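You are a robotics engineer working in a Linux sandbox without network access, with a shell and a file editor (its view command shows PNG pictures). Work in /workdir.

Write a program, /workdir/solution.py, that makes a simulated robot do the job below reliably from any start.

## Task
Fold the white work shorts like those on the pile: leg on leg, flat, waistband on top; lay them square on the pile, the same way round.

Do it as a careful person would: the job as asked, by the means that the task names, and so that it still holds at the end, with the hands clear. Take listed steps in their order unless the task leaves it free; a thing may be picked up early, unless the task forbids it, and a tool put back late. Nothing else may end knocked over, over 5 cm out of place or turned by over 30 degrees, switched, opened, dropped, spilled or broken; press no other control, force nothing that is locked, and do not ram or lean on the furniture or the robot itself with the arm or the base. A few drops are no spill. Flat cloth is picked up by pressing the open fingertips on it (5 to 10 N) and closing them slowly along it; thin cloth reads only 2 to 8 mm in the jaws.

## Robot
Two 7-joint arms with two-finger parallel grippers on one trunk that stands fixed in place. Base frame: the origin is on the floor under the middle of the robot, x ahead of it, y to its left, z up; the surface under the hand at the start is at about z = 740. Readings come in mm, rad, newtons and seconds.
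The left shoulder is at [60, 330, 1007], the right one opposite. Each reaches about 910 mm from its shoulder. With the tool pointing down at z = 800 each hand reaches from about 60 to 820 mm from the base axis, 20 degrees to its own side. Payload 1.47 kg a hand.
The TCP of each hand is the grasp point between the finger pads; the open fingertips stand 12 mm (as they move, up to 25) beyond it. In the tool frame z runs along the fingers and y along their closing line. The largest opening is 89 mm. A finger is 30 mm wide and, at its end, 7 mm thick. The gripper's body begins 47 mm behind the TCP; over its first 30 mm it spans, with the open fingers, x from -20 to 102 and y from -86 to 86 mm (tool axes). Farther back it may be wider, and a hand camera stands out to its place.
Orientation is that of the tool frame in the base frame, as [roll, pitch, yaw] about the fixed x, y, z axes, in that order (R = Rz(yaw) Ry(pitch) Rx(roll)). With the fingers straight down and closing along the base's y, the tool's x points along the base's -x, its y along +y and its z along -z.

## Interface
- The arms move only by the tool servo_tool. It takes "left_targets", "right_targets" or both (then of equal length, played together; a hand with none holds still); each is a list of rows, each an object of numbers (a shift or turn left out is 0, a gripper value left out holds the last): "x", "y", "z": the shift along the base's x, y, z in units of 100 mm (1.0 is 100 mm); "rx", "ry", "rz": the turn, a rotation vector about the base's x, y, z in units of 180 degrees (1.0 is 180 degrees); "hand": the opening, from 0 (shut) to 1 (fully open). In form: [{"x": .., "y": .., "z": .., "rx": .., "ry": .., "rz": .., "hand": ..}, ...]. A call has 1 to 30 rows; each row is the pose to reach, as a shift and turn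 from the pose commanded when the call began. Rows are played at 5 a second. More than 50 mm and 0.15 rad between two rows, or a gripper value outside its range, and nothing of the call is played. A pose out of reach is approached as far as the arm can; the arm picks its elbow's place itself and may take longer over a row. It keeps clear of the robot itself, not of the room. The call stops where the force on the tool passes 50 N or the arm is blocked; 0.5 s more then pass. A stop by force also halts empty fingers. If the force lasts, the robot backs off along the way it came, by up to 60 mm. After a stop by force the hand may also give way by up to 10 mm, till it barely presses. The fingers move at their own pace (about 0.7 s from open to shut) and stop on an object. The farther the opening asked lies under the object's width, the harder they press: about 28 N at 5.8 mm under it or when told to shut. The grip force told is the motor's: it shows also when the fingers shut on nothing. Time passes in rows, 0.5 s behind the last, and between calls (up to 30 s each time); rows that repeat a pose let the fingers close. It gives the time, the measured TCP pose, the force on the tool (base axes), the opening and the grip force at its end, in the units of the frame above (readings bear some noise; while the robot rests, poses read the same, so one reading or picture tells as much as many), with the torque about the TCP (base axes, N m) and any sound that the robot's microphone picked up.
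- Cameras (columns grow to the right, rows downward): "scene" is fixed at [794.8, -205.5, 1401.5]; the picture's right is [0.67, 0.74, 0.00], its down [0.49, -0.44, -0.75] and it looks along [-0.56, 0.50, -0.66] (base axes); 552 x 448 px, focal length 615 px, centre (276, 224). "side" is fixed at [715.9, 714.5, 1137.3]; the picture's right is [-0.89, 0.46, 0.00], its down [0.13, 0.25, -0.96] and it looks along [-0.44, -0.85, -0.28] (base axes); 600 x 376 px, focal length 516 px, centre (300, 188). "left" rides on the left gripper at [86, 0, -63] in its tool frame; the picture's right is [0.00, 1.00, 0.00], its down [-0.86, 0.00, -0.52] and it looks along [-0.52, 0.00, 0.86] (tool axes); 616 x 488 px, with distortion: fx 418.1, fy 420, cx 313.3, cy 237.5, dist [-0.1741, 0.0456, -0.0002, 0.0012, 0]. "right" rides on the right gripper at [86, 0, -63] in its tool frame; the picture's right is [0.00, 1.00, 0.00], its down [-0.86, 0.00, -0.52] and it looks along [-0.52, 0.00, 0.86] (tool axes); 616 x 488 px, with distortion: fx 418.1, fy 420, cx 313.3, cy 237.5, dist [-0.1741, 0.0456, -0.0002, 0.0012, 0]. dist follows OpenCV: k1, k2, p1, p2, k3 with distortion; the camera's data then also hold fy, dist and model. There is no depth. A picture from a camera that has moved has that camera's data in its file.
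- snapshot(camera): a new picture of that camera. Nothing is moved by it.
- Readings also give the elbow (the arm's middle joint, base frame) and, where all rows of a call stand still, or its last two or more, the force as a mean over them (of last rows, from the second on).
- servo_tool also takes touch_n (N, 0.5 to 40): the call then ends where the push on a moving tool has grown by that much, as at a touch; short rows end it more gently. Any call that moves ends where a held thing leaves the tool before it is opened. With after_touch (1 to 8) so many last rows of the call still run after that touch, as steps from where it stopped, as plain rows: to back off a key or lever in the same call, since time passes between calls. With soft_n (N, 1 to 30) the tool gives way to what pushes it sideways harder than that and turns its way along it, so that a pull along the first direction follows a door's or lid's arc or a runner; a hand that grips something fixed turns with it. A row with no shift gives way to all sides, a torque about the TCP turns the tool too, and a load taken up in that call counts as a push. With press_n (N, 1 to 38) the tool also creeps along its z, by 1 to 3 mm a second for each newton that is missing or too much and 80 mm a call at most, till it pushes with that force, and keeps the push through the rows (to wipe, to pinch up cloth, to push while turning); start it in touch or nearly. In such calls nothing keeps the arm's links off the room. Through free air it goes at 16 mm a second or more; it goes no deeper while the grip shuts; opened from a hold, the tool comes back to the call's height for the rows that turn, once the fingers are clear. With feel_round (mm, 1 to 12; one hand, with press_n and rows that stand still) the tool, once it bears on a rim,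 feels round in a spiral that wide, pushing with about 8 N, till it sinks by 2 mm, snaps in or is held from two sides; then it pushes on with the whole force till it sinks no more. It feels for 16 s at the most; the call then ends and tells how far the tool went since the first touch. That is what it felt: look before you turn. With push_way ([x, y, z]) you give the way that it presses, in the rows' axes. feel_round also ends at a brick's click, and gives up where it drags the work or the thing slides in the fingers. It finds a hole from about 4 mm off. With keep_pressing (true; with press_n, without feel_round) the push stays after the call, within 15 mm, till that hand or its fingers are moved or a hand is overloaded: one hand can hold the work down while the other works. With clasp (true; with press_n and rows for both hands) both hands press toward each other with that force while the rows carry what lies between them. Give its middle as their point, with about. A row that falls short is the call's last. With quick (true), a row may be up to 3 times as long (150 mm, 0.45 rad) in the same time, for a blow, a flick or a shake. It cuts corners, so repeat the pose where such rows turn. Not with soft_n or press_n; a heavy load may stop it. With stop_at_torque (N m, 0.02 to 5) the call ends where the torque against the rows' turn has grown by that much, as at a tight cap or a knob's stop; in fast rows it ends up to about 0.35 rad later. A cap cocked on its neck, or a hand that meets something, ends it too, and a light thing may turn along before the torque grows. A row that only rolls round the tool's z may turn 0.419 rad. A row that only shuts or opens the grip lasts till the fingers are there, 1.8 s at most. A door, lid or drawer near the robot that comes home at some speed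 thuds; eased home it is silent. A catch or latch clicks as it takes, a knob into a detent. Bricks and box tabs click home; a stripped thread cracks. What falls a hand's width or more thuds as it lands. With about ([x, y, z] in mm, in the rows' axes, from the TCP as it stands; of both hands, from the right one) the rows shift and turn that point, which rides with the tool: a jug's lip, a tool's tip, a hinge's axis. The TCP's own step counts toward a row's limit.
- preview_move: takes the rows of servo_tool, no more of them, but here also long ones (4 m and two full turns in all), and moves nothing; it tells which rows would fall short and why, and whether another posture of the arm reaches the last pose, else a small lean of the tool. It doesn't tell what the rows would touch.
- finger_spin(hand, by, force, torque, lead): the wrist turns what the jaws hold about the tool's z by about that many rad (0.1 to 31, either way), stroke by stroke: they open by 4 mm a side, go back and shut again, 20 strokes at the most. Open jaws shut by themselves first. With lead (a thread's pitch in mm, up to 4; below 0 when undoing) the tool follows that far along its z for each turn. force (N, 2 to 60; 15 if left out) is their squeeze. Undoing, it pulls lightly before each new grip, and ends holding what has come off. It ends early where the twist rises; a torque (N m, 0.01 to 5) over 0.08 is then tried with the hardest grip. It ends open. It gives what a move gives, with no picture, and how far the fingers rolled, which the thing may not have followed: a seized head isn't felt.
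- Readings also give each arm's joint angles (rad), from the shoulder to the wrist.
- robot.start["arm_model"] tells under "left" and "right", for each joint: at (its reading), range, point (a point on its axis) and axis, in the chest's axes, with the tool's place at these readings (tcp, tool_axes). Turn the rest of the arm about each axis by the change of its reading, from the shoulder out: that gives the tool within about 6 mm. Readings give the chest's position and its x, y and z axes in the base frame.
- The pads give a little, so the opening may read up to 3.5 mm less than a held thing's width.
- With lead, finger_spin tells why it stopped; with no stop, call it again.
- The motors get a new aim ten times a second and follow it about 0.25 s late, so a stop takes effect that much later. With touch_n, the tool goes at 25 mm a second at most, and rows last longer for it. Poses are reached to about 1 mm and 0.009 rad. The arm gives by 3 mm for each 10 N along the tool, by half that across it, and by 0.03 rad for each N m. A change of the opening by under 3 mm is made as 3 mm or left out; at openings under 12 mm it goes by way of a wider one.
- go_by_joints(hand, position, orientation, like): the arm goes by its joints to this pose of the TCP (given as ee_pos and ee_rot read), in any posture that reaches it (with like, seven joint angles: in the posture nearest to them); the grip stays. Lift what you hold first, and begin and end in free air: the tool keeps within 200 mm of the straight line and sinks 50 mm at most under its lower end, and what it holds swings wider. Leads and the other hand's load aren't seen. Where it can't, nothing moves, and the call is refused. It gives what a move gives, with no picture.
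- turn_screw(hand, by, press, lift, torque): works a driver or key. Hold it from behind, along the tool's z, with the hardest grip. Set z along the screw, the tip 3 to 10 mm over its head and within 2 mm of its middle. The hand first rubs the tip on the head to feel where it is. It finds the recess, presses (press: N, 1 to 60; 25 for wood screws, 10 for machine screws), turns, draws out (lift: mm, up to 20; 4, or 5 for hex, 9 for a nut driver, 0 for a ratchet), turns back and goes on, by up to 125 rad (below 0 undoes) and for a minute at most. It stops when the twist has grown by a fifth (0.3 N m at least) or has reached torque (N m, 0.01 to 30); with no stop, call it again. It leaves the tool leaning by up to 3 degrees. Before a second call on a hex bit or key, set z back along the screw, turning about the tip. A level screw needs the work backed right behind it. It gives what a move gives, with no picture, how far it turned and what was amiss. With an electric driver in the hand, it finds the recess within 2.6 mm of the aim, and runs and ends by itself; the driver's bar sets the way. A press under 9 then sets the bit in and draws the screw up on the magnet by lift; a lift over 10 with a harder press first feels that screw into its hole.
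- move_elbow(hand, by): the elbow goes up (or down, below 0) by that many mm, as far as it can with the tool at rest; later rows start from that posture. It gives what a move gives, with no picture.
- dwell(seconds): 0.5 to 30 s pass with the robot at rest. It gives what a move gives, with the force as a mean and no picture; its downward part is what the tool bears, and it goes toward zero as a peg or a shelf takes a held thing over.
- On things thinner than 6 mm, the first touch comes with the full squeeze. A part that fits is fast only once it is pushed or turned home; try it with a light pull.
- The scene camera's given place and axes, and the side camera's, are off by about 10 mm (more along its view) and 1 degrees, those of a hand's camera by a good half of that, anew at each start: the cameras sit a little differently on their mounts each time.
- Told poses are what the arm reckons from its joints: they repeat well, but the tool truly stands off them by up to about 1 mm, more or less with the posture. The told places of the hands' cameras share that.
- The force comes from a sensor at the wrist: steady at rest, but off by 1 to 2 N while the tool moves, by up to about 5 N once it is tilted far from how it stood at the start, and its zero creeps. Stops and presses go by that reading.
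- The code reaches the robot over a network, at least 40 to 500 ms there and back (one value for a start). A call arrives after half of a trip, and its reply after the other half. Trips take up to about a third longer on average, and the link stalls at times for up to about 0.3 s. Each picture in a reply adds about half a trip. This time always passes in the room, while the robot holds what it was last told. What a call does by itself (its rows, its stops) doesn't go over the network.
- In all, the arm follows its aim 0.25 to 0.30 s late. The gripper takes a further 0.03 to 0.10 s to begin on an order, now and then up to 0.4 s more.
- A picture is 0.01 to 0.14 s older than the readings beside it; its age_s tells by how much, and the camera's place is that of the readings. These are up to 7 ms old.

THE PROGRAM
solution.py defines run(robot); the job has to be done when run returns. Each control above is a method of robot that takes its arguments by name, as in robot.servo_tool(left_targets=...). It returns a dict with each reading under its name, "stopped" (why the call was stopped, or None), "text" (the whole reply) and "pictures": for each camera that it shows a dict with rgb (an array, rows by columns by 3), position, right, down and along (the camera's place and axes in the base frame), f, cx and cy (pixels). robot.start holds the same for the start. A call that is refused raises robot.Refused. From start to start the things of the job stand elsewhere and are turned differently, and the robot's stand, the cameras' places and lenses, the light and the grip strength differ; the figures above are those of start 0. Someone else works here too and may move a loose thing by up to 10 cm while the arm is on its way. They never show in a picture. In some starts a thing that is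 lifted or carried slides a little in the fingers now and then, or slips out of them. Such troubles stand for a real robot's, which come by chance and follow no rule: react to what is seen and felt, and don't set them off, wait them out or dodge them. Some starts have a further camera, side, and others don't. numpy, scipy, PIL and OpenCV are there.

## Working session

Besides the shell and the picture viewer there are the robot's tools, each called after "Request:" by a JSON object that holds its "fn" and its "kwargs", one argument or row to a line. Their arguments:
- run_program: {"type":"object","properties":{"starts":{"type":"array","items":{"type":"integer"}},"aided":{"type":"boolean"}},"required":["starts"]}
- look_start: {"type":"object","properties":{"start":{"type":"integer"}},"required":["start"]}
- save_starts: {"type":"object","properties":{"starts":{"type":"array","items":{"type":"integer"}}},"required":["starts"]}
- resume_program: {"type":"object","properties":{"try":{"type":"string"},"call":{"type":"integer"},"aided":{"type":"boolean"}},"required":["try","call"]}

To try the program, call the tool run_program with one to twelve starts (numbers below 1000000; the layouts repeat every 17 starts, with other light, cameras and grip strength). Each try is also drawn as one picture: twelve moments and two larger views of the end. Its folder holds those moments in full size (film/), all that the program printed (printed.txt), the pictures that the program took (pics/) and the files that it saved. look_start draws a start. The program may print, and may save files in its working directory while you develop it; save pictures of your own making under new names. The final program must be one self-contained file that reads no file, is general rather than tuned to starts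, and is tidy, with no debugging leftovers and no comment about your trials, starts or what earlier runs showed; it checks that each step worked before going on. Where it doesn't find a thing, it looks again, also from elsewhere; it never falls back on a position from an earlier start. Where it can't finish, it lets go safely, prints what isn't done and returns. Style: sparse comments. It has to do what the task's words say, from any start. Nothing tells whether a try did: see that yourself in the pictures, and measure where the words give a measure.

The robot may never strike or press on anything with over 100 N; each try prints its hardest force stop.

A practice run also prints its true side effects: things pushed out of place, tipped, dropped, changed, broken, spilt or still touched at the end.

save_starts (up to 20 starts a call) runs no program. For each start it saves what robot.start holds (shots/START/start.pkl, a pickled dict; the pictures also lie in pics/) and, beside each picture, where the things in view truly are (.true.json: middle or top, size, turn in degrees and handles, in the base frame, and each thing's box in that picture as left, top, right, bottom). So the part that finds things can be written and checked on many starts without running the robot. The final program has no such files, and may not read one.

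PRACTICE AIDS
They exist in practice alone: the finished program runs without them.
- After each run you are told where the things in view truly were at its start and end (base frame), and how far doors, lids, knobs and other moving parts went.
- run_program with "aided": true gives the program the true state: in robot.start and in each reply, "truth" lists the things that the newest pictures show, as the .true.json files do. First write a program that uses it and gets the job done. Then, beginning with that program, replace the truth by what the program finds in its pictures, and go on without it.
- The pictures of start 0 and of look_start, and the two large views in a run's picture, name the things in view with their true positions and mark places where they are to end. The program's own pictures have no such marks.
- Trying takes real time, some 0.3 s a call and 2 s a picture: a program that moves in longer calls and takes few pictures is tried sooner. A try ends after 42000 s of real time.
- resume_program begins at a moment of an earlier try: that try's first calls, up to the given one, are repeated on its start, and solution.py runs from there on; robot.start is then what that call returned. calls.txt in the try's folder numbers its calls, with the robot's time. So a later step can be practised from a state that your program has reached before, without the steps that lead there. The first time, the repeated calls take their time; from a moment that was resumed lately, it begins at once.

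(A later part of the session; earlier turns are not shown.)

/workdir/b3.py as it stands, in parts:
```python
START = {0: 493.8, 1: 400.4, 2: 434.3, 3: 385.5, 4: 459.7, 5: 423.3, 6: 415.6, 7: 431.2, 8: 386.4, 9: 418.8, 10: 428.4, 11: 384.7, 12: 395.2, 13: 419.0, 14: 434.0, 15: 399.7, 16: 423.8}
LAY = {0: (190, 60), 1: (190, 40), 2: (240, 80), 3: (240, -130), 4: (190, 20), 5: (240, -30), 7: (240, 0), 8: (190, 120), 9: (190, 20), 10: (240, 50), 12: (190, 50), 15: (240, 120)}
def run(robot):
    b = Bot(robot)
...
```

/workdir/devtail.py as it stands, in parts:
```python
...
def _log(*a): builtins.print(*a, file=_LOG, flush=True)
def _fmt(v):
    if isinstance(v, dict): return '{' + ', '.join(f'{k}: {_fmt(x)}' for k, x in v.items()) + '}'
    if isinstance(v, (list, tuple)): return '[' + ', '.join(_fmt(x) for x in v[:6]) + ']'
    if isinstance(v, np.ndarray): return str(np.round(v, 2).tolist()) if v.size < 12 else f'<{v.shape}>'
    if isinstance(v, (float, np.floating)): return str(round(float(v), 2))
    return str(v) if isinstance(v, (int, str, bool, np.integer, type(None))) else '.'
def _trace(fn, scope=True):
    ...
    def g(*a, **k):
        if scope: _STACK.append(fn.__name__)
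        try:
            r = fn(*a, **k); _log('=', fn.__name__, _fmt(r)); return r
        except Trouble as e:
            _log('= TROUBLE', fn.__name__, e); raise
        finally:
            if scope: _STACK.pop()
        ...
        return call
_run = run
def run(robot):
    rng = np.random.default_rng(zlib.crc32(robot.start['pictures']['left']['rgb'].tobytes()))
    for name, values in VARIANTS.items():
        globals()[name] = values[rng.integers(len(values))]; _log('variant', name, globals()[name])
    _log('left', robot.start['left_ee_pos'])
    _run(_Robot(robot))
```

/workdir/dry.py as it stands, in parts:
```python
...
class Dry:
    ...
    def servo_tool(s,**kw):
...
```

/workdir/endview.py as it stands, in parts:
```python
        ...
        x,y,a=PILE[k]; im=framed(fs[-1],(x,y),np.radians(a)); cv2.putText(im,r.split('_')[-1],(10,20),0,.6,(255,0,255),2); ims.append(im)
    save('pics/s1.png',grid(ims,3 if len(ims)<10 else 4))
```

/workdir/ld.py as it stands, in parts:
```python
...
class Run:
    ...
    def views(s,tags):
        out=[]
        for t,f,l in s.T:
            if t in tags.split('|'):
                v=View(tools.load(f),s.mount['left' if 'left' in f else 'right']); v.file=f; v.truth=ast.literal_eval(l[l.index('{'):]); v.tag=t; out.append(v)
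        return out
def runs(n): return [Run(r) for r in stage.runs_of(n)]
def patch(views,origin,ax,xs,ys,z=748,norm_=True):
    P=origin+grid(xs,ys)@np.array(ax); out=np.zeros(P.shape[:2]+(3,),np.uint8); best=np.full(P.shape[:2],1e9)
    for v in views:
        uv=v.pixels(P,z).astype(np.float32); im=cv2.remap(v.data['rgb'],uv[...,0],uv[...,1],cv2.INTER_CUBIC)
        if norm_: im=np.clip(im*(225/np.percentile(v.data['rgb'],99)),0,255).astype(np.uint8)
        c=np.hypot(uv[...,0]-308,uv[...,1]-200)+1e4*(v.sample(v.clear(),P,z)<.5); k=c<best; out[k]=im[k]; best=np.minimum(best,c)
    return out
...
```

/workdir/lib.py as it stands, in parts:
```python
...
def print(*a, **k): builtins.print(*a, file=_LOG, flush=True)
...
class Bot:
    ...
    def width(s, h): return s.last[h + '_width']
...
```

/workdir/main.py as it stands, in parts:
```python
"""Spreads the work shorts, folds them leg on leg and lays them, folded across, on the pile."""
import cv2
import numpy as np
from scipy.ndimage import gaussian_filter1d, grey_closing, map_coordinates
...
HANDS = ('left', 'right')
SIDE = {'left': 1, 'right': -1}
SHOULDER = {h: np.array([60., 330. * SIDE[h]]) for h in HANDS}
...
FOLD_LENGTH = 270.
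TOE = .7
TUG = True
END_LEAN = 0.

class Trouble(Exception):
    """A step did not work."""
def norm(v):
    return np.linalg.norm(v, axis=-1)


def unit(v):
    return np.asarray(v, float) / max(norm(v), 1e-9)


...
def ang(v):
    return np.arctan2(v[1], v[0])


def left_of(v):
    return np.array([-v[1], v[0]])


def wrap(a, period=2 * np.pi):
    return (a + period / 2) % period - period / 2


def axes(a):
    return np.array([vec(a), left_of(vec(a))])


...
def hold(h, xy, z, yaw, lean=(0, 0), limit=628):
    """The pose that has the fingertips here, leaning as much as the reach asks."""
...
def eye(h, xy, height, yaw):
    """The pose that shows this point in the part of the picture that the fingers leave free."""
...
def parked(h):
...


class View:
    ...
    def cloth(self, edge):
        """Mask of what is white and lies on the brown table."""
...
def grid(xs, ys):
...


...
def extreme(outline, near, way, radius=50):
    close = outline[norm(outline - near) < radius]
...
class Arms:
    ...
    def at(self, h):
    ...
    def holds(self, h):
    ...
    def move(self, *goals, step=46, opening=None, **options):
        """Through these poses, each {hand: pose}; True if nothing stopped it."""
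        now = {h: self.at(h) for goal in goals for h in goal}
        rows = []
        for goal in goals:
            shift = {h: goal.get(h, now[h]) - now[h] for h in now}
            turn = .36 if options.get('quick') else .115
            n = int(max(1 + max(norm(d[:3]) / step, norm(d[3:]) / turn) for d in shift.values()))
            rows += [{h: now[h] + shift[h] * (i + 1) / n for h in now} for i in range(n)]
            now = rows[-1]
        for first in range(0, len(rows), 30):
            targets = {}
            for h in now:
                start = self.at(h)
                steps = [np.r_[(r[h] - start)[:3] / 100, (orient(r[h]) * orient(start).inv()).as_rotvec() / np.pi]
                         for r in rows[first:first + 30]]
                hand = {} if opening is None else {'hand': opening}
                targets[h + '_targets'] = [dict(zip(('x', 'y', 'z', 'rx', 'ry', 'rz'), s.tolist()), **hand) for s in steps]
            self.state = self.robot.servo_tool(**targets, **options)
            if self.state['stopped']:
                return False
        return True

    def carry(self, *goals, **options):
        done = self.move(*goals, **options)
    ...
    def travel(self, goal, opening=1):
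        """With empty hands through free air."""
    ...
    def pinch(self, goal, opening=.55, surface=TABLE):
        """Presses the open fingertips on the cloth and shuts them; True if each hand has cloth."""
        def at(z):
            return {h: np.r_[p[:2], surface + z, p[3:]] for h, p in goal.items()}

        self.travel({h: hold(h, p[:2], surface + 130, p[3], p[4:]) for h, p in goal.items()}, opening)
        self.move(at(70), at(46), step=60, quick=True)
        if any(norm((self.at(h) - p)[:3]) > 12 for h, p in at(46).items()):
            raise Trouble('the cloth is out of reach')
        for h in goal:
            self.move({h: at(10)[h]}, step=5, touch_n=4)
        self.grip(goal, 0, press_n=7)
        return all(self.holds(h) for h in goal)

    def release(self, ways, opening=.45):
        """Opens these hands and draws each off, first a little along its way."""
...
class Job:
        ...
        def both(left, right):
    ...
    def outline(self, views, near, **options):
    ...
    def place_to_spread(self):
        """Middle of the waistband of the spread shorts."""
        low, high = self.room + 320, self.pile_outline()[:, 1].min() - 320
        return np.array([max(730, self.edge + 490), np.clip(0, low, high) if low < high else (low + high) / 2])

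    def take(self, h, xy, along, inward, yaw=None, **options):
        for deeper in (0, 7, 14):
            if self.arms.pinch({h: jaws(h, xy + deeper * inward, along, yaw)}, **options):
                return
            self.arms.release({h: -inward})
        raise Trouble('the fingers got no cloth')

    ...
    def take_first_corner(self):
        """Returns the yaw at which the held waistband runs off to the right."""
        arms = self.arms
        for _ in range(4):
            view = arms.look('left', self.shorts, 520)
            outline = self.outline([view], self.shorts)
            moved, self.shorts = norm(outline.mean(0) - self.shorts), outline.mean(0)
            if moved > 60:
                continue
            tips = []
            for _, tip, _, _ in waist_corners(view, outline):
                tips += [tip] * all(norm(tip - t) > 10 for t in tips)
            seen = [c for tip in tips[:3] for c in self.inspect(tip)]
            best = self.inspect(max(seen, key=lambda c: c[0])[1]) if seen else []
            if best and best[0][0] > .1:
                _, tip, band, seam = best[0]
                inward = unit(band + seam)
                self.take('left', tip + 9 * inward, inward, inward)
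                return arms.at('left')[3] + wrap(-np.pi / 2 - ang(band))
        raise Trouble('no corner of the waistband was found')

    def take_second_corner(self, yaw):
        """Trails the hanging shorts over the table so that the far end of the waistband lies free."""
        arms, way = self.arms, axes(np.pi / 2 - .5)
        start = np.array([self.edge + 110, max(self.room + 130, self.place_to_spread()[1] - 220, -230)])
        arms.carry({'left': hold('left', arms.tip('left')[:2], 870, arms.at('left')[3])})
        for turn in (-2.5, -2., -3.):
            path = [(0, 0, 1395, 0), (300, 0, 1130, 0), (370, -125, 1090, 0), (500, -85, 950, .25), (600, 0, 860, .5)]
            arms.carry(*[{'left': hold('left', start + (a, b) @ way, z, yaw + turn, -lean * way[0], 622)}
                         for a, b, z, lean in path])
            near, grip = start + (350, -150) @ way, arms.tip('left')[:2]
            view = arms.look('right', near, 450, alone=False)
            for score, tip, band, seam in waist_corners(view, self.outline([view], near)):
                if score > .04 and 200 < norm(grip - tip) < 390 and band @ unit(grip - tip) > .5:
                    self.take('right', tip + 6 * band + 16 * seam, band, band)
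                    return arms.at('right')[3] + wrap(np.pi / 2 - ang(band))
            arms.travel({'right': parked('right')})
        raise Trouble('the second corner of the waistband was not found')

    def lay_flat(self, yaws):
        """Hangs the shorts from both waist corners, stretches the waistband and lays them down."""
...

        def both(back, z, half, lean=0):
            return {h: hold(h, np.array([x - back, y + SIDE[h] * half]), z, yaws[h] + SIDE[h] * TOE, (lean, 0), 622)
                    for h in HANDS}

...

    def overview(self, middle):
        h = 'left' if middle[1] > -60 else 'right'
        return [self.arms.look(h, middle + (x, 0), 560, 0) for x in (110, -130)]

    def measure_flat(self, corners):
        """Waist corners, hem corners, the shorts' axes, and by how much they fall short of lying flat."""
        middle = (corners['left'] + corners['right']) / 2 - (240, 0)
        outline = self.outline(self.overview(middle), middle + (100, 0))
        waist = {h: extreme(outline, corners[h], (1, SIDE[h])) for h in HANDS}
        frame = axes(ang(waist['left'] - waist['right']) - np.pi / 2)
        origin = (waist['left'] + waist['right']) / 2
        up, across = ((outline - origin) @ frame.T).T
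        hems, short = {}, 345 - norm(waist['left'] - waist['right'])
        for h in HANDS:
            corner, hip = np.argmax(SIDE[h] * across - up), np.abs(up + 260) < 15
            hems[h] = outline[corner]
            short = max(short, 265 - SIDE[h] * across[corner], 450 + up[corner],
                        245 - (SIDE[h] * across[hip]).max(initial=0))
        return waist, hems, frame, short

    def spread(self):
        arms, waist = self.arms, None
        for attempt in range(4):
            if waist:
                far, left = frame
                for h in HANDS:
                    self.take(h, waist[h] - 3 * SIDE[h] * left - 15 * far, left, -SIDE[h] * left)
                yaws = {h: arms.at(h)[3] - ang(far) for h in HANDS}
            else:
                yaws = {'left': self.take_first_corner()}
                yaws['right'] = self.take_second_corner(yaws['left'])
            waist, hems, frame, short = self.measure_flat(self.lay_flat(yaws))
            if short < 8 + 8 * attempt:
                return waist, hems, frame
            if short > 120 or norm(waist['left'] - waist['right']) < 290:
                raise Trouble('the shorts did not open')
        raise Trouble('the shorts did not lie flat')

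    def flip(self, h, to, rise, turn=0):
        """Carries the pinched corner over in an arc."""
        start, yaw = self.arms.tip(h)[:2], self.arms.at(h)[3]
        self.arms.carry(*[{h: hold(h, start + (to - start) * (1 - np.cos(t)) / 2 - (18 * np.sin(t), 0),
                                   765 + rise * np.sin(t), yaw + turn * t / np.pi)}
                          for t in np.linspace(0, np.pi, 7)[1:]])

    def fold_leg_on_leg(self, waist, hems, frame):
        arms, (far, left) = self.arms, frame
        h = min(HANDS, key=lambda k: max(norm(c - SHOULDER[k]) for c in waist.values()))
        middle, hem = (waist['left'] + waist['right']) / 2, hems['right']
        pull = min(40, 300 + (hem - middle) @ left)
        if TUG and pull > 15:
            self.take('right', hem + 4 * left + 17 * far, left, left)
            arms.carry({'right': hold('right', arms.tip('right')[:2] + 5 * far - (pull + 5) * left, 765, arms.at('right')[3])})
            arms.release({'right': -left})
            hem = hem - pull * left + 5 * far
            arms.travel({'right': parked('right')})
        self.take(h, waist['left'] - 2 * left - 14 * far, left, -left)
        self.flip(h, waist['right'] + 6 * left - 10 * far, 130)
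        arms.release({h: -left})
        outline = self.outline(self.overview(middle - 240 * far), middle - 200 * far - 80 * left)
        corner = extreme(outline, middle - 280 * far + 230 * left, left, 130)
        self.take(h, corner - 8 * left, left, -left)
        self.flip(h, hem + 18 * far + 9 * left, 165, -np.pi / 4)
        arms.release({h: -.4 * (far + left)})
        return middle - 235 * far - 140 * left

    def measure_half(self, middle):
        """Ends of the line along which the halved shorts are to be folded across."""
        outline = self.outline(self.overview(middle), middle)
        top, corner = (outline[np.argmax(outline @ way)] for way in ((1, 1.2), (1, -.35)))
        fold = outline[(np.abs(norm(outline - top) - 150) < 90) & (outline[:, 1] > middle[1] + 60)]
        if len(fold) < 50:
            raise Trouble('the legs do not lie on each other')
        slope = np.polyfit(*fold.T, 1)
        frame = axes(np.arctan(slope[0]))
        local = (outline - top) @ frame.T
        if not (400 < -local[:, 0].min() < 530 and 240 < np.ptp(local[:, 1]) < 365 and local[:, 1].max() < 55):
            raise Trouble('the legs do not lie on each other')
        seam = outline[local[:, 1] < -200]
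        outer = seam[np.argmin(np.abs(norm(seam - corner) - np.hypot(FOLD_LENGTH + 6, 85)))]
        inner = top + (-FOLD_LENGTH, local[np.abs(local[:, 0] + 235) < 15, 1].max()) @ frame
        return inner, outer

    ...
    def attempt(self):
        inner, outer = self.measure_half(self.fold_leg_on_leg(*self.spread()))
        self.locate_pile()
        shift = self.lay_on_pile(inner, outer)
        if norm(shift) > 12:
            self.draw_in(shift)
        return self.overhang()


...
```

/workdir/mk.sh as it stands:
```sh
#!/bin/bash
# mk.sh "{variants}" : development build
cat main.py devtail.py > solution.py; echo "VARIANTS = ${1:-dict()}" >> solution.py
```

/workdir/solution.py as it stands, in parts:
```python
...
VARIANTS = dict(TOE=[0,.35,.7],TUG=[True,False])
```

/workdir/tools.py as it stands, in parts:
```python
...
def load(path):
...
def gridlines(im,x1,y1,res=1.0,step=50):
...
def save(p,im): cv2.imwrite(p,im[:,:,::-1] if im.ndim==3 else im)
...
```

```bash
cd /workdir && python - <<'EOF'
from ld import *
R=Run('runs/008_start2'); ims=[]
for tag,sl in (('measure_flat',slice(2,4)),('fold_leg_on_leg',slice(0,2)),('measure_half',slice(0,2))):
    im=patch(R.views(tag)[sl],np.array([0,0.]),np.eye(2),np.arange(800,200,-1.1),np.arange(350,-350,-1.1)); ims.append(tools.gridlines(im,800,350,1.1,50))
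tools.save('pics/s1.png',tools.grid(ims,3))
EOF
grep -A32 "= spread" runs/008_start2/log.txt | cut -c1-200; python -c "
import pickle; d=pickle.load(open('/workdir/shots/0/start.pkl','rb')); print(d['arm_model']['left']['range'])"
```

```text
= spread [{left: [744.12, 209.71], right: [738.55, -148.68]}, {left: [276.22, 300.6], right: [284.07, -252.98]}, [[1.0, -0.02], [0.02, 1.0]]]
62 fold_leg_on_leg/take servo t 112.4 real 2426 | l [730, 208, 892] [-0.02, 0.0, 0.0] F0.3 w48.8 q[-2.5, -1.1, 2.1, 1.0, 0.9, 1.5, -0.2]
63 fold_leg_on_leg/take servo t 113.6 real 2429 | l [730, 208, 786] [-0.02, -0.0, 0.0] F0.3 w48.8 q[-2.5, -1.2, 2.1, 1.1, 1.0, 1.3, -0.2]
64 fold_leg_on_leg/take servo t 115.6 real 2453 | l [731, 208, 766] [-0.02, -0.0, -0.0] F1.5 w48.8 q[-2.5, -1.2, 2.1, 1.1, 1.0, 1.3, -0.2]
65 fold_leg_on_leg/take servo t 117.2 real 2489 | l [730, 206, 768] [-0.02, 0.0, -0.01] F7.1 w4.3 q[-2.5, -1.2, 2.1, 1.1, 1.0, 1.3, -0.2]
= take None
66 fold_leg_on_leg/flip servo t 120.4 real 2555 | l [720, -135, 780] [-0.02, 0.42, -0.29] F1.3 w4.3 q[-2.1, -1.4, 2.2, 0.9, 1.2, 0.8, 0.2]
= flip None
67 attempt/fold_leg_on_leg servo t 121.6 real 2582 | l [719, -135, 780] [-0.02, 0.42, -0.29] F2.2 w40.0 q[-2.1, -1.4, 2.2, 0.9, 1.2, 0.8, 0.1]
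68 attempt/fold_leg_on_leg servo t 123.2 real 2614 | l [719, -163, 890] [-0.01, 0.41, -0.29] F0.6 w40.4 q[-2.2, -1.3, 2.1, 0.7, 1.1, 1.0, 0.3]
69 attempt/fold_leg_on_leg servo t 125.1 real 2622 | l [553, 34, 1210] [-0.0, 0.36, -0.0] F1.0 w88.8 q[-1.5, -0.6, 1.5, 1.2, 0.6, 1.5, 0.2] | r [370, -450, 1150] [-0.0, 0.5, 0.0] F0.5 w88.8 q[-0.3, -0
snap fold_leg_on_leg ('left',) {'own_corners': [[545.0, 268.0, 754.0], [282.0, -244.0, 756.0], [746.0, -133.0, 743.0], [720.0, -147.0, 773.0]], 'neck': [737.0, 12.0, 763.0], 'lies_open': 0.63, 'top_z'
71 attempt/fold_leg_on_leg servo t 126.7 real 2628 | l [314, 35, 1211] [0.0, 0.36, 0.0] F0.8 w88.8 q[-0.6, -0.9, 0.8, 1.8, 0.6, 1.7, 0.3] | r [370, -450, 1151] [0.01, 0.5, -0.0] F0.3 w88.8 q[-0.3, -0.
snap fold_leg_on_leg ('left',) {'own_corners': [[545.0, 268.0, 754.0], [282.0, -244.0, 756.0], [746.0, -133.0, 743.0], [720.0, -147.0, 773.0]], 'neck': [737.0, 12.0, 763.0], 'lies_open': 0.63, 'top_z'
73 fold_leg_on_leg/take servo t 129.3 real 2636 | l [548, 264, 892] [-0.02, 0.0, 0.0] F0.7 w48.8 q[-1.9, -0.4, 1.9, 2.0, 0.5, 1.0, -0.2]
74 fold_leg_on_leg/take servo t 130.6 real 2644 | l [548, 263, 786] [-0.02, 0.0, 0.0] F0.2 w48.8 q[-2.1, -0.6, 2.1, 2.1, 0.8, 0.8, -0.4]
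75 fold_leg_on_leg/take servo t 132.6 real 2672 | l [549, 263, 766] [-0.01, 0.0, -0.0] F1.5 w48.8 q[-2.1, -0.7, 2.2, 2.1, 0.8, 0.8, -0.4]
76 fold_leg_on_leg/take servo t 134.8 real 2715 | l [550, 262, 767] [-0.01, 0.0, -0.01] F8.2 w3.1 q[-2.1, -0.7, 2.2, 2.1, 0.8, 0.8, -0.4]
= take None
77 fold_leg_on_leg/flip servo t 140.0 real 2822 | l [301, -243, 784] [-0.79, -0.0, 0.01] F0.8 w3.1 q[-1.4, -1.0, 2.3, 1.5, 0.8, 1.1, -0.0]
= flip None
78 attempt/fold_leg_on_leg servo t 141.2 real 2847 | l [301, -244, 784] [-0.79, -0.0, 0.01] F0.6 w40.0 q[-1.4, -1.0, 2.3, 1.5, 0.8, 1.1, -0.0]
79 attempt/fold_leg_on_leg servo t 142.6 real 2868 | l [289, -255, 895] [-0.79, -0.0, 0.01] F0.4 w40.0 q[-1.3, -0.8, 2.2, 1.4, 0.7, 1.3, 0.0]
= fold_leg_on_leg [504.18, -105.81]
80 attempt/measure_half servo t 146.0 real 2879 | l [370, 450, 1149] [-0.0, 0.5, 0.0] F0.7 w88.8 q[-0.4, -0.8, -0.1, 2.4, 0.2, 1.2, -0.5] | r [556, -106, 1212] [-0.0, 0.36, 0.0] F0.3 w88.8 q[-0.3, 0.1
snap measure_half ('right',) {'own_corners': [[293.0, -250.0, 766.0], [288.0, -268.0, 750.0], [746.0, -133.0, 744.0], [706.0, -166.0, 756.0]], 'neck': [736.0, 12.0, 764.0], 'lies_open': 0.48, 'top_z':
82 attempt/measure_half servo t 147.5 real 2885 | l [370, 450, 1150] [-0.0, 0.5, -0.0] F1.0 w88.8 q[-0.4, -0.8, -0.1, 2.4, 0.2, 1.2, -0.5] | r [316, -106, 1210] [-0.0, 0.36, -0.0] F0.5 w88.8 q[-0.1, -
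snap measure_half ('right',) {'own_corners': [[293.0, -250.0, 766.0], [288.0, -268.0, 750.0], [746.0, -133.0, 744.0], [706.0, -166.0, 756.0]], 'neck': [736.0, 12.0, 764.0], 'lies_open': 0.48, 'top_z':
= TROUBLE measure_half the legs do not lie on each other
= TROUBLE attempt the legs do not lie on each other
84 let_go servo t 150.2 real 2893 | l [370, 450, 1150] [-0.0, 0.5, 0.0] F0.9 w88.8 q[-0.4, -0.8, -0.1, 2.4, 0.2, 1.2, -0.5] | r [371, -449, 1151] [0.0, 0.5, 0.0] F0.2 w88.8 q[-0.1, -0.9, -0.2, 2.4, -0
= let_go None
[[-3.05433, 3.05433], [-2.02458, 2.05949], [-3.05433, 3.05433], [-0.05236, 3.15905], [-3.05433, 3.05433], [-1.65806, 3.10669], [-3.05433, 3.05433]]
```

View /workdir/pics/s1.png

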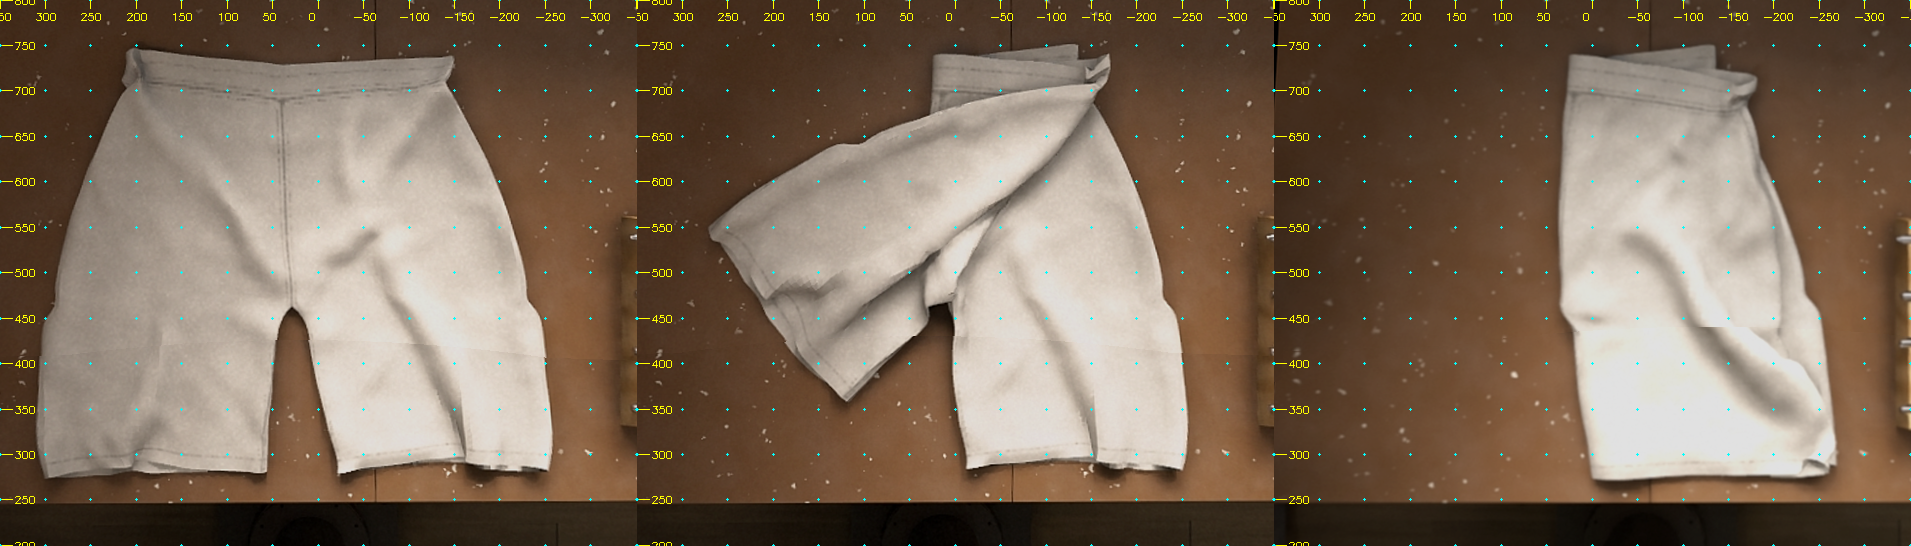

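```bash
cd /workdir && python - <<'EOF'
from ld import *
R=Run('runs/008_start2'); vs=R.views('measure_half'); o=R.job.outline(vs,(504,-105)); print(o.min(0),o.max(0))
ims=[np.dstack([v.cloth(R.job.edge)*255]*3) for v in vs]+[v.data['rgb'] for v in vs]
tools.save('pics/s1.png',tools.grid(ims,4,400,320))
for R in runs('008'):
    V=R.views('measure_flat')
    for vs in zip(V[::2],V[1::2]):
        C=np.array(vs[0].truth['own_corners'])[:,:2]; o=R.job.outline(vs,C.mean(0))
        try: w={h:extreme(o,C[i],(1,SIDE[h])) for h,i in (('left',3),('right',2))}
        except Trouble: continue
        fr=axes(ang(w['left']-w['right'])-np.pi/2); L=(o-(w['left']+w['right'])/2)@fr.T
        out=[]
        for h in HANDS:
            s=''
            for u in (-120,-220,-320,-380,-435):
                a=L[(abs(L[:,0]-u)<1.5),1]*SIDE[h]; a=a[a>-8]
                s+=f" {a.max():4.0f}"+(f"/{np.ptp(a):3.0f}" if u<-300 else '') if len(a) else ' -'
            out.append(s)
        print(R.k,vs[0].file[-14:-9],' |'.join(out),vs[0].truth['lies_open'],round(cv2.contourArea(o.astype(np.float32))/1000))
EOF
```

```text
[ 267.         -269.93687749] [752.97247164  38.        ]
0 s/053   214  252  269/260  271/254  264/237 |  218  252  243/226  223/192  213/163 0.81 198
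0 s/075   194  225  231/228  231/238  240/190 |  215  242  269/272  269/262  247/233 0.8 196
0 s/103   217  218  200/204  235/197  208/161 |  214  245  275/271  277/266  269/251 0.8 198
0 s/123   210  210  201/176  229/192  211/165 |  213  248  279/270  280/260  267/238 0.78 193
1 s/056   215  251  273/263  275/261  270/257 |  207  239  270/260  261/244  217/190 0.84 206
1 s/079   216  255  278/266  264/244  218/189 |  222  255  291/276  290/264  262/226 0.86 213
1 s/100   220  260  280/266  262/240  235/204 |  220  249  281/269  275/257  247/221 0.86 213
1 s/121   222  261  278/262  255/230  219/185 |  220  248  280/270  276/257  242/216 0.86 213
2 s/053   210  247  274/256  279/253  274/241 |  201  227  242/232  238/215  235/188 0.79 194
2 s/075   217  249  271/260  272/258  272/256 |  221  258  285/261  291/252  294/240 0.88 215
6 /053_  - - - - - | - - - - - 0.61 151
7 s/052   212  245  267/259  269/255  268/253 |  214  205  204/211  219/194  190/143 0.77 189
7 s/074   213  249  271/255  273/250  273/239 |  221  233  242/231  239/216  206/170 0.82 202
7 s/096   215  231  225/231  210/177  217/171 |  218  247  272/266  245/233  233/210 0.8 197
7 s/117   217  234  229/236  219/187  213/170 |  219  250  262/255  240/227  223/201 0.8 198
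11 /055_   205  234  254/255  256/230  247/212 |  199  225  249/248  248/236  243/215 0.78 192
11 /078_   187  209  234/229  250/256  225/168 |  212  241  270/274  274/270  278/261 0.78 192
13 /054_   211  246  264/252  263/245  261/241 |  213  215  218/205  233/211  195/147 0.78 191
13 /077_   218  259  287/260  294/258  298/254 |  216  227  240/225  256/230  215/168 0.82 202
13 /098_   206  212  215/216  238/246  193/105 |  215  246  267/266  271/263  265/251 0.77 189
13 /119_   212  214  220/201  233/215  184/167 |  209  232  247/  0  248/  0  242/  0 0.75 185
16 s/054   214  247  268/268  264/260  256/251 |  214  223  204/204  211/215  209/214 0.79 195
16 s/077   221  241  243/234  252/239  244/227 |  225  247  249/237  243/221  220/182 0.82 204
16 s/098   226  239  234/219  251/230  221/195 |  224  260  275/267  257/238  227/190 0.84 207
16 s/119   227  236  227/234  246/222  217/187 |  223  257  276/269  253/237  224/191 0.83 205
```

View /workdir/pics/s1.png

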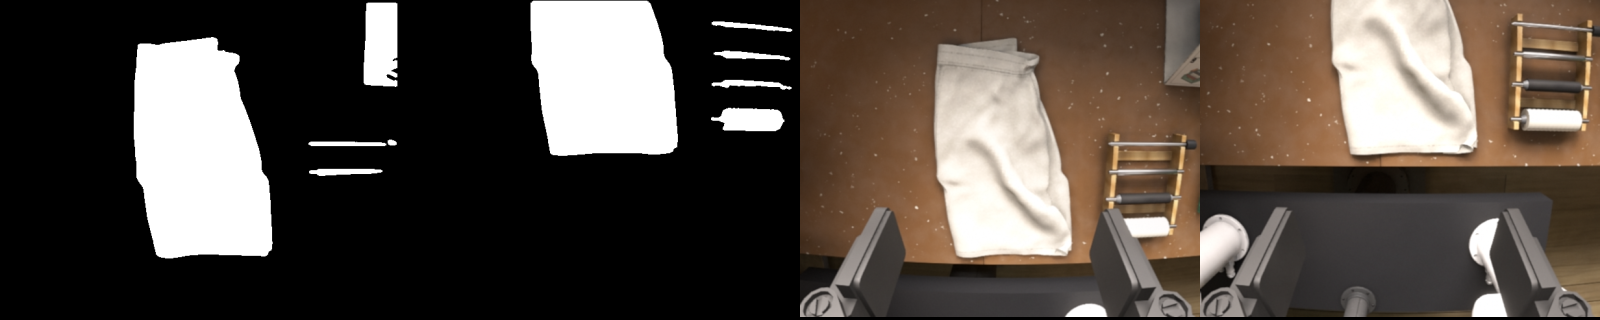

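```bash
cd /workdir && python - <<'EOF'
s=open('main.py').read()
def rep(a,b,n=1):
    global s
    assert s.count(a)>=1,a
    if n: assert s.count(a)==n,(a,s.count(a))
    s=s.replace(a,b)
def between(a,b,new):
    global s
    i=s.index(a); j=s.index(b,i); s=s[:i]+new+s[j:]
rep("TOE = .7\nTUG = True\n","PEG = True\nREVERSE = True\n")
rep("""            self.state = self.robot.servo_tool(**targets, **options)
            if self.state['stopped']:
""","""            try:
                self.state = self.robot.servo_tool(**targets, **options)
            except self.robot.Refused:
                return False
            if self.state['stopped']:
""")
between("            if best and best[0][0] > .1:","        raise Trouble('no corner of the waistband","""            if best and best[0][0] > .4:
                _, tip, band, seam = best[0]
                turn = wrap(-np.pi / 2 - ang(band))
                if PEG:
                    self.take('left', tip + 9 * band + 9 * seam, seam, seam, np.pi / 2 - turn)
                else:
                    inward = unit(band + seam)
                    self.take('left', tip + 9 * inward, inward, inward)
                    turn += .5
                return arms.at('left')[3] + turn
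""")
rep("for turn in (-2.5, -2., -3.):","for turn in (-.93, -.45, -1.4) if PEG else (-1.43, -.95, -1.9):")
between("                if score > .04 and","            arms.travel({'right': parked('right')})\n        raise","""                if score > .1 and 240 < norm(grip - tip) < 390 and band @ unit(grip - tip) > .5 and seam @ left_of(band) > 0:
                    turn = wrap(np.pi / 2 - ang(band))
                    if PEG:
                        self.take('right', tip + 14 * band + 8 * seam, seam, seam, -np.pi / 2 - turn)
                    else:
                        self.take('right', tip + 6 * band + 16 * seam, band, band)
                    return arms.at('right')[3] + turn
""")
between("        def both(back, z, half, lean=0):","    def overview","""        def both(x, z, half, lean=0):
            return {h: hold(h, np.array([x, y + SIDE[h] * half]), z, yaws[h], (lean, 0), 622) for h in HANDS}

        tips = {h: arms.tip(h)[:2] for h in HANDS}
        middle = (tips['left'] + tips['right']) / 2
        half, near = min(150, norm(tips['left'] - middle)), max(250, x - 520)
        start = near + 340 * REVERSE
        arms.carry({h: hold(h, t + 15 * unit(middle - t), 880, arms.at(h)[3]) for h, t in tips.items()},
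                   both(start, 1245, half, .2))
        arms.move(both(start, 1245, 195, .2), step=5, touch_n=5)
        half = (arms.tip('left') - arms.tip('right'))[1] / 2 - 3
        if REVERSE:
            arms.carry(both(start - 40, 1200, half, .1), both(near + 10, 900, half), both(near, 1245, half, .2))
        arms.carry(both(near + 45, 1200, half, .1), both(x - 230, 980, half), both(x - 15, 765, half))
        arms.release({h: (1, .3 * SIDE[h]) if PEG else (.5, .8 * SIDE[h]) for h in HANDS})
        return {h: np.array([x, y + SIDE[h] * (half + 10)]) for h in HANDS}

""")
between("    def measure_flat","    def flip",'''    def measure_flat(self, corners):
        """Corners and axes of the spread shorts, and how much each leg lacks of its width."""
        middle = (corners['left'] + corners['right']) / 2 - (240, 0)
        outline = self.outline(self.overview(middle), middle + (100, 0))
        waist = {h: extreme(outline, corners[h], (1, SIDE[h])) for h in HANDS}
        frame = axes(ang(waist['left'] - waist['right']) - np.pi / 2)
        flat = SimpleNamespace(waist=waist, frame=frame, top=(waist['left'] + waist['right']) / 2, hem={}, inner={}, lack={})
        up, across = ((outline - flat.top) @ frame.T).T
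        if norm(waist['left'] - waist['right']) < 300 or not 430 < -up.min() < 540:
            raise Trouble('the shorts did not open')
        for h in HANDS:
            out = across * SIDE[h]
            cuts = [np.sort(np.r_[0, 0, out[(np.abs(up - u) < .7) & (out > -8)]]) for u in (-220, -320, -380, -435)]
            widths = [c[-1] - (c[2] if np.ptp(c[2:], initial=0) > 50 else 0) for c in cuts] if False else [
                c[-1] - max(c[c < c[-1] - 50], default=0) for c in cuts]
            flat.lack[h] = max(np.subtract((250, 262, 257, 250), widths))
            flat.hem[h] = outline[np.argmax(out - up)]
            flat.inner[h] = outline[np.argmax(np.where(out > 0, -up - .7 * out, 0))]
        return flat

    def drag(self, h, to, rise):
        """Draws the pinched cloth along, a little over the table, and lets it go."""
        arms = self.arms
        start, yaw = arms.tip(h)[:2], arms.at(h)[3]
        arms.carry(*[{h: hold(h, start + (to - start) * t, z, yaw)} for t, z in ((.25, 762 + rise), (.75, 762 + rise), (1, 762))],
                   step=30)

    def smooth_leg(self, h, flat):
        """Unrolls a tucked edge by drawing the leg inward, then pulls its hem out straight."""
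        far, out = flat.frame[0], SIDE[h] * flat.frame[1]
        if flat.lack[h] > 30:
            self.take(h, flat.inner[h] + 22 * out + 8 * far, far, far, -SIDE[h])
            self.drag(h, self.arms.tip(h)[:2] - min(160, 30 + 2 * flat.lack[h]) * out + 25 * far, 45)
            self.arms.release({h: -far})
            flat.hem[h] = self.measure_flat(flat.waist).hem[h]
        self.take(h, flat.hem[h] - 4 * out + 17 * far, out, -out)
        self.drag(h, flat.top - 441 * far + 294 * out, 10)
        self.arms.release({h: out})
        return self.measure_flat(flat.waist)

    def spread(self):
        yaws = {'left': self.take_first_corner()}
        yaws['right'] = self.take_second_corner(yaws['left'])
        flat = self.measure_flat(self.lay_flat(yaws))
        for attempt in range(2):
            for h in HANDS:
                swung = h == 'right' and (flat.top - flat.hem[h]) @ flat.frame[1] < 275
                if flat.lack[h] > 25 or swung and not attempt:
                    flat = self.smooth_leg(h, flat)
        if max(flat.lack.values()) > 45:
            raise Trouble('the shorts did not lie flat')
        return flat

''')
rep("""[c[-1] - (c[2] if np.ptp(c[2:], initial=0) > 50 else 0) for c in cuts] if False else [
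                c[-1]""","[c[-1]")
rep("np.r_[0, 0, out","np.r_[0, out")
between("    def fold_leg_on_leg","        self.take(h, waist['left'] - 2 * left","""    def fold_leg_on_leg(self, flat):
        arms, (far, left), waist, middle, hem = self.arms, flat.frame, flat.waist, flat.top, flat.hem['right']
        h = min(HANDS, key=lambda k: max(norm(c - SHOULDER[k]) for c in waist.values()))
""")
rep("waist['right'] + 6 * left - 10 * far, 130","waist['right'] + 18 * left - 4 * far, 130")
between("        top, corner = (outline","        frame = axes(np.arctan(slope[0]))","""        top, corner = (outline[np.argmax(outline @ way)] for way in ((1, 1.2), (1, -.35)))
        xs = top[0] - np.arange(40, 240, 20)
        slope = np.polyfit(xs, [outline[np.abs(outline[:, 0] - x) < 2, 1].max(initial=-999) for x in xs], 1)
""")
rep("self.fold_leg_on_leg(*self.spread())","self.fold_leg_on_leg(self.spread())")
rep("max(730, self.edge + 490)","max(730, self.edge + 500)")
rep("import cv2\n","from types import SimpleNamespace\n\nimport cv2\n")
rep("""        self.travel({h: hold(h, p[:2], surface + 130, p[3], p[4:]) for h, p in goal.items()}, opening)
""","""        self.travel({h: hold(h, p[:2], surface + 130, p[3], p[4:]) for h, p in goal.items()}, opening)
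""")
rep("""    def take(self, h, xy, along, inward, yaw=None, **options):
""","""    def take(self, h, xy, along, inward, yaw=None, **options):
        other = HANDS[h == 'left']
        if not self.arms.holds(other) and norm((self.arms.at(other) - parked(other))[:3]) > 20:
            self.arms.travel({other: parked(other)})
""")
open('main.py','w').write(s)
d=open('devtail.py').read()
d=d.replace("    if isinstance(v, dict):","    if isinstance(v, SimpleNamespace): v = vars(v)\n    if isinstance(v, dict):")
d=d.replace("globals()[name] = values[rng.integers(len(values))];","globals()[name] = values[_k] if isinstance(values, dict) else values[rng.integers(len(values))];")
d=d.replace("    for name, values in VARIANTS","""    START = {0: 493.8, 1: 400.4, 2: 434.3, 3: 385.5, 4: 459.7, 5: 423.3, 6: 415.6, 7: 431.2, 8: 386.4, 9: 418.8, 10: 428.4, 11: 384.7, 12: 395.2, 13: 419.0, 14: 434.0, 15: 399.7, 16: 423.8}
    _k = min(START, key=lambda k: abs(START[k] - robot.start['left_ee_pos'][0]))
    for name, values in VARIANTS""")
open('devtail.py','w').write(d)
EOF
cat > dry2.py <<'EOF'
import sys, runpy, numpy as np, tools, dry, ld, itertools
for k in map(int,sys.argv[2:]):
    G=runpy.run_path('solution.py'); G=G['run'].__globals__
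    R=ld.Run(f'runs/{sys.argv[1]}_start{k}'); P={}
    for t,f,l in R.T: P.setdefault(t,[]).append(f)
    last={t:(v[:2] if t in('measure_flat',) else v) for t,v in P.items()}; C={t:itertools.cycle(v) for t,v in last.items()}
    class D(dry.Dry):
        def snapshot(s,camera):
            tag=G['_STACK'][-1]; f=next(C.get(tag,C['locate_pile']))
            if tag=='inspect':
                p=np.array(s.cur['left_ee_pos']); f=min(P[tag],key=lambda f:np.linalg.norm(tools.load(f)['position']-p))
            return {'pictures':{camera:tools.load(f)},'text':'','stopped':None}
    G['run'](D(k)); print(''.join(l[:330].rstrip()+'\n' for l in open('log.txt') if l[0] in '=v' and 'waist_c' not in l and 'inspect' not in l and 'None' not in l and 'mount' not in l))
EOF
./mk.sh "dict(PEG={k:k in (2,16,0,7,14,8) for k in range(17)},REVERSE={k:k in (2,0,14,1,13,15) for k in range(17)})"; python dry2.py 008 2 13 7
```

```text
Not done: the shorts did not lie flat.
variant PEG True
variant REVERSE True
= table_edge 250.0
= table_edge 246.0
= find_pile [[505.31, 600.8, -0.35], 0.95]
= find_pile [[568.64, 203.01, -0.03], 0.3]
= find_pile [[505.87, 603.4, -0.35], 0.98]
= take_first_corner 1.51
= take_second_corner -1.32
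= lay_flat {left: [746.0, 229.58], right: [746.0, -174.42]}
= measure_flat {waist: {left: [730.62, 194.64], right: [739.37, -151.21]}, frame: [[1.0, 0.03], [-0.03, 1.0]], top: [735.0, 21.72], hem: {left: [285.74, 281.98], right: [268.44, -219.02]}, inner: {left: [278.25, 49.67], right: [278.08, -45.45]}, lack: {left: 9.26, right: 62.87}}
= measure_flat {waist: {left: [730.62, 194.64], right: [739.37, -151.21]}, frame: [[1.0, 0.03], [-0.03, 1.0]], top: [735.0, 21.72], hem: {left: [285.74, 281.98], right: [268.44, -219.02]}, inner: {left: [278.25, 49.67], right: [278.08, -45.45]}, lack: {left: 9.26, right: 62.87}}
= measure_flat {waist: {left: [730.62, 194.64], right: [739.37, -151.21]}, frame: [[1.0, 0.03], [-0.03, 1.0]], top: [735.0, 21.72], hem: {left: [285.74, 281.98], right: [268.44, -219.02]}, inner: {left: [278.25, 49.67], right: [278.08, -45.45]}, lack: {left: 9.26, right: 62.87}}
= smooth_leg {waist: {left: [730.62, 194.64], right: [739.37, -151.21]}, frame: [[1.0, 0.03], [-0.03, 1.0]], top: [735.0, 21.72], hem: {left: [285.74, 281.98], right: [268.44, -219.02]}, inner: {left: [278.25, 49.67], right: [278.08, -45.45]}, lack: {left: 9.26, right: 62.87}}
= measure_flat {waist: {left: [730.62, 194.64], right: [739.37, -151.21]}, frame: [[1.0, 0.03], [-0.03, 1.0]], top: [735.0, 21.72], hem: {left: [285.74, 281.98], right: [268.44, -219.02]}, inner: {left: [278.25, 49.67], right: [278.08, -45.45]}, lack: {left: 9.26, right: 62.87}}
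= measure_flat {waist: {left: [730.62, 194.64], right: [739.37, -151.21]}, frame: [[1.0, 0.03], [-0.03, 1.0]], top: [735.0, 21.72], hem: {left: [285.74, 281.98], right: [268.44, -219.02]}, inner: {left: [278.25, 49.67], right: [278.08, -45.45]}, lack: {left: 9.26, right: 62.87}}
= smooth_leg {waist: {left: [730.62, 194.64], right: [739.37, -151.21]}, frame: [[1.0, 0.03], [-0.03, 1.0]], top: [735.0, 21.72], hem: {left: [285.74, 281.98], right: [268.44, -219.02]}, inner: {left: [278.25, 49.67], right: [278.08, -45.45]}, lack: {left: 9.26, right: 62.87}}
= TROUBLE spread the shorts did not lie flat
= TROUBLE attempt the shorts did not lie flat

Not done: the shorts did not lie flat.
variant PEG False
variant REVERSE True
= table_edge 340.0
= table_edge 346.0
= find_pile [[608.85, 337.28, -0.1], 0.74]
= find_pile [[628.91, -3.99, -0.31], 0.27]
= find_pile [[611.67, 336.68, -0.1], 0.98]
= take_first_corner -0.34
= take_second_corner -0.0
= lay_flat {left: [846.0, 69.41], right: [846.0, -334.59]}
= measure_flat {waist: {left: [840.24, 33.81], right: [839.22, -315.05]}, frame: [[1.0, -0.0], [0.0, 1.0]], top: [839.73, -140.62], hem: {left: [392.95, 119.52], right: [430.6, -373.53]}, inner: {left: [388.67, -114.98], right: [374.18, -203.2]}, lack: {left: 12.0, right: 103.06}}
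= measure_flat {waist: {left: [840.24, 33.81], right: [839.22, -315.05]}, frame: [[1.0, -0.0], [0.0, 1.0]], top: [839.73, -140.62], hem: {left: [392.95, 119.52], right: [430.6, -373.53]}, inner: {left: [388.67, -114.98], right: [374.18, -203.2]}, lack: {left: 12.0, right: 103.06}}
= measure_flat {waist: {left: [840.24, 33.81], right: [839.22, -315.05]}, frame: [[1.0, -0.0], [0.0, 1.0]], top: [839.73, -140.62], hem: {left: [392.95, 119.52], right: [430.6, -373.53]}, inner: {left: [388.67, -114.98], right: [374.18, -203.2]}, lack: {left: 12.0, right: 103.06}}
= smooth_leg {waist: {left: [840.24, 33.81], right: [839.22, -315.05]}, frame: [[1.0, -0.0], [0.0, 1.0]], top: [839.73, -140.62], hem: {left: [392.95, 119.52], right: [430.6, -373.53]}, inner: {left: [388.67, -114.98], right: [374.18, -203.2]}, lack: {left: 12.0, right: 103.06}}
= measure_flat {waist: {left: [840.24, 33.81], right: [839.22, -315.05]}, frame: [[1.0, -0.0], [0.0, 1.0]], top: [839.73, -140.62], hem: {left: [392.95, 119.52], right: [430.6, -373.53]}, inner: {left: [388.67, -114.98], right: [374.18, -203.2]}, lack: {left: 12.0, right: 103.06}}
= measure_flat {waist: {left: [840.24, 33.81], right: [839.22, -315.05]}, frame: [[1.0, -0.0], [0.0, 1.0]], top: [839.73, -140.62], hem: {left: [392.95, 119.52], right: [430.6, -373.53]}, inner: {left: [388.67, -114.98], right: [374.18, -203.2]}, lack: {left: 12.0, right: 103.06}}
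= smooth_leg {waist: {left: [840.24, 33.81], right: [839.22, -315.05]}, frame: [[1.0, -0.0], [0.0, 1.0]], top: [839.73, -140.62], hem: {left: [392.95, 119.52], right: [430.6, -373.53]}, inner: {left: [388.67, -114.98], right: [374.18, -203.2]}, lack: {left: 12.0, right: 103.06}}
= TROUBLE spread the shorts did not lie flat
= TROUBLE attempt the shorts did not lie flat

Not done: the shorts did not lie flat.
variant PEG True
variant REVERSE False
= table_edge 248.0
= table_edge 244.0
= find_pile [[590.85, 420.58, 0.27], 0.89]
= find_pile [[543.14, 86.26, -0.48], 0.29]
= find_pile [[593.36, 422.1, 0.26], 1.0]
= take_first_corner 1.44
= take_second_corner -1.36
= lay_flat {left: [744.0, 161.82], right: [744.0, -242.18]}
= measure_flat {waist: {left: [731.71, 128.5], right: [731.8, -225.51]}, frame: [[1.0, 0.0], [-0.0, 1.0]], top: [731.75, -48.51], hem: {left: [270.78, 213.38], right: [299.59, -239.59]}, inner: {left: [274.19, -29.81], right: [268.16, -109.24]}, lack: {left: 4.9, right: 109.09}}
= measure_flat {waist: {left: [731.71, 128.5], right: [731.8, -225.51]}, frame: [[1.0, 0.0], [-0.0, 1.0]], top: [731.75, -48.51], hem: {left: [270.78, 213.38], right: [299.59, -239.59]}, inner: {left: [274.19, -29.81], right: [268.16, -109.24]}, lack: {left: 4.9, right: 109.09}}
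= measure_flat {waist: {left: [731.71, 128.5], right: [731.8, -225.51]}, frame: [[1.0, 0.0], [-0.0, 1.0]], top: [731.75, -48.51], hem: {left: [270.78, 213.38], right: [299.59, -239.59]}, inner: {left: [274.19, -29.81], right: [268.16, -109.24]}, lack: {left: 4.9, right: 109.09}}
= smooth_leg {waist: {left: [731.71, 128.5], right: [731.8, -225.51]}, frame: [[1.0, 0.0], [-0.0, 1.0]], top: [731.75, -48.51], hem: {left: [270.78, 213.38], right: [299.59, -239.59]}, inner: {left: [274.19, -29.81], right: [268.16, -109.24]}, lack: {left: 4.9, right: 109.09}}
= measure_flat {waist: {left: [731.71, 128.5], right: [731.8, -225.51]}, frame: [[1.0, 0.0], [-0.0, 1.0]], top: [731.75, -48.51], hem: {left: [270.78, 213.38], right: [299.59, -239.59]}, inner: {left: [274.19, -29.81], right: [268.16, -109.24]}, lack: {left: 4.9, right: 109.09}}
= measure_flat {waist: {left: [731.71, 128.5], right: [731.8, -225.51]}, frame: [[1.0, 0.0], [-0.0, 1.0]], top: [731.75, -48.51], hem: {left: [270.78, 213.38], right: [299.59, -239.59]}, inner: {left: [274.19, -29.81], right: [268.16, -109.24]}, lack: {left: 4.9, right: 109.09}}
= smooth_leg {waist: {left: [731.71, 128.5], right: [731.8, -225.51]}, frame: [[1.0, 0.0], [-0.0, 1.0]], top: [731.75, -48.51], hem: {left: [270.78, 213.38], right: [299.59, -239.59]}, inner: {left: [274.19, -29.81], right: [268.16, -109.24]}, lack: {left: 4.9, right: 109.09}}
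= TROUBLE spread the shorts did not lie flat
= TROUBLE attempt the shorts did not lie flat
```

```bash
cd /workdir && python - <<'EOF'
s=open('main.py').read()
s=s.replace("tip + 9 * band + 9 * seam, seam, seam,","tip + 9 * band + 9 * seam, left_of(band), seam,").replace("tip + 14 * band + 8 * seam, seam, seam,","tip + 14 * band + 8 * seam, left_of(band), seam,")
open('main.py','w').write(s)
d=open('devtail.py').read()
d=d.replace("""            return r
        return call""","""            if tag in SPY and name == 'servo_tool' and len(k.get('left_targets', k.get('right_targets'))) > 3 and not k.get('quick'):
                cam = 'side' if 'side' in s.start['pictures'] else 'scene'
                q = s.r.snapshot(camera=cam); t = next((t for t in q.get('truth', []) if t['name'] == 'white work shorts'), {})
                _log(f"snap spy_{tag} ('{cam}',)", {a: t.get(a) for a in ('own_corners', 'neck')})
            return r
        return call""").replace("_run = run","SPY = ('lay_flat', 'lay_on_pile', 'drag')\n_run = run")
open('devtail.py','w').write(d)
EOF
python - <<'EOF'
import sys; sys.path.insert(0,'/workdir')
from ld import *
for R in runs('008'):
    for v in R.views('take_second_corner')[:1]:
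        C=np.array(v.truth['own_corners']); print(R.k,C[2],C[3],round(norm(C[2,:2]-SHOULDER['right'])), re.findall(r'lay_flat {left: (.*?), right',R.log)[:1])
EOF
```

```text
0 [587.  39. 749.] [595. 357. 844.] 643 ['[730.0, 202.97]']
1 [643.  -2. 748.] [595. 301. 848.] 669 ['[730.0, 173.62]']
2 [673.  41. 745.] [648. 353. 845.] 717 ['[736.0, 203.32]']
3 [616. -46. 749.] [400. -12. 742.] 624 []
6 [586. -25. 758.] [295. -93. 746.] 608 ['[730.0, 120.71]']
7 [614. -15. 758.] [647. 301. 845.] 637 ['[734.0, 135.83]']
8 [575. 143. 753.] [595. 462. 847.] 699 []
11 [770. -21. 758.] [703. 292. 853.] 774 ['[786.0, 22.94]']
13 [777. -23. 756.] [752. 288. 843.] 780 ['[836.0, 40.98]']
14 [632.  39. 742.] [344. -71. 742.] 681 []
15 [627. 189. 749.] [362.  47. 748.] 769 []
16 [692. 143. 755.] [700. 460. 847.] 789 ['[786.0, 301.28]']
```

```bash
cd /workdir && sed -i 's/start = np.array(\[self.edge + 110, max/start = np.array([max(300, self.edge + 20), max/' main.py && ./mk.sh "dict(PEG={k:k in (2,16,0,7,14,8) for k in range(17)},REVERSE={k:k in (2,0,14,1,13,15) for k in range(17)})"; sed -i "s/tag=G\['_STACK'\]\[-1\]; f=/if camera in ('side','scene'): return {}\n            tag=G['_STACK'][-1]; f=/" dry2.py; python dry2.py 008 0 | cut -c1-150 | head -12
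```

```text
Not done: the shorts did not lie flat.
variant PEG True
variant REVERSE True
= table_edge 190.0
= table_edge 194.0
= find_pile [[503.19, 546.75, 0.07], 0.99]
= find_pile [[515.29, 134.09, -0.38], 0.29]
= find_pile [[504.05, 548.22, 0.07], 1.0]
= take_first_corner 1.57
= take_second_corner -1.57
= lay_flat {left: [730.0, 229.87], right: [730.0, -174.13]}
= measure_flat {waist: {left: [726.79, 194.34], right: [734.27, -155.8]}, frame: [[1.0, 0.02], [-0.02, 1.0]], top: [730.53, 19.27], hem: {left: [280.9
```

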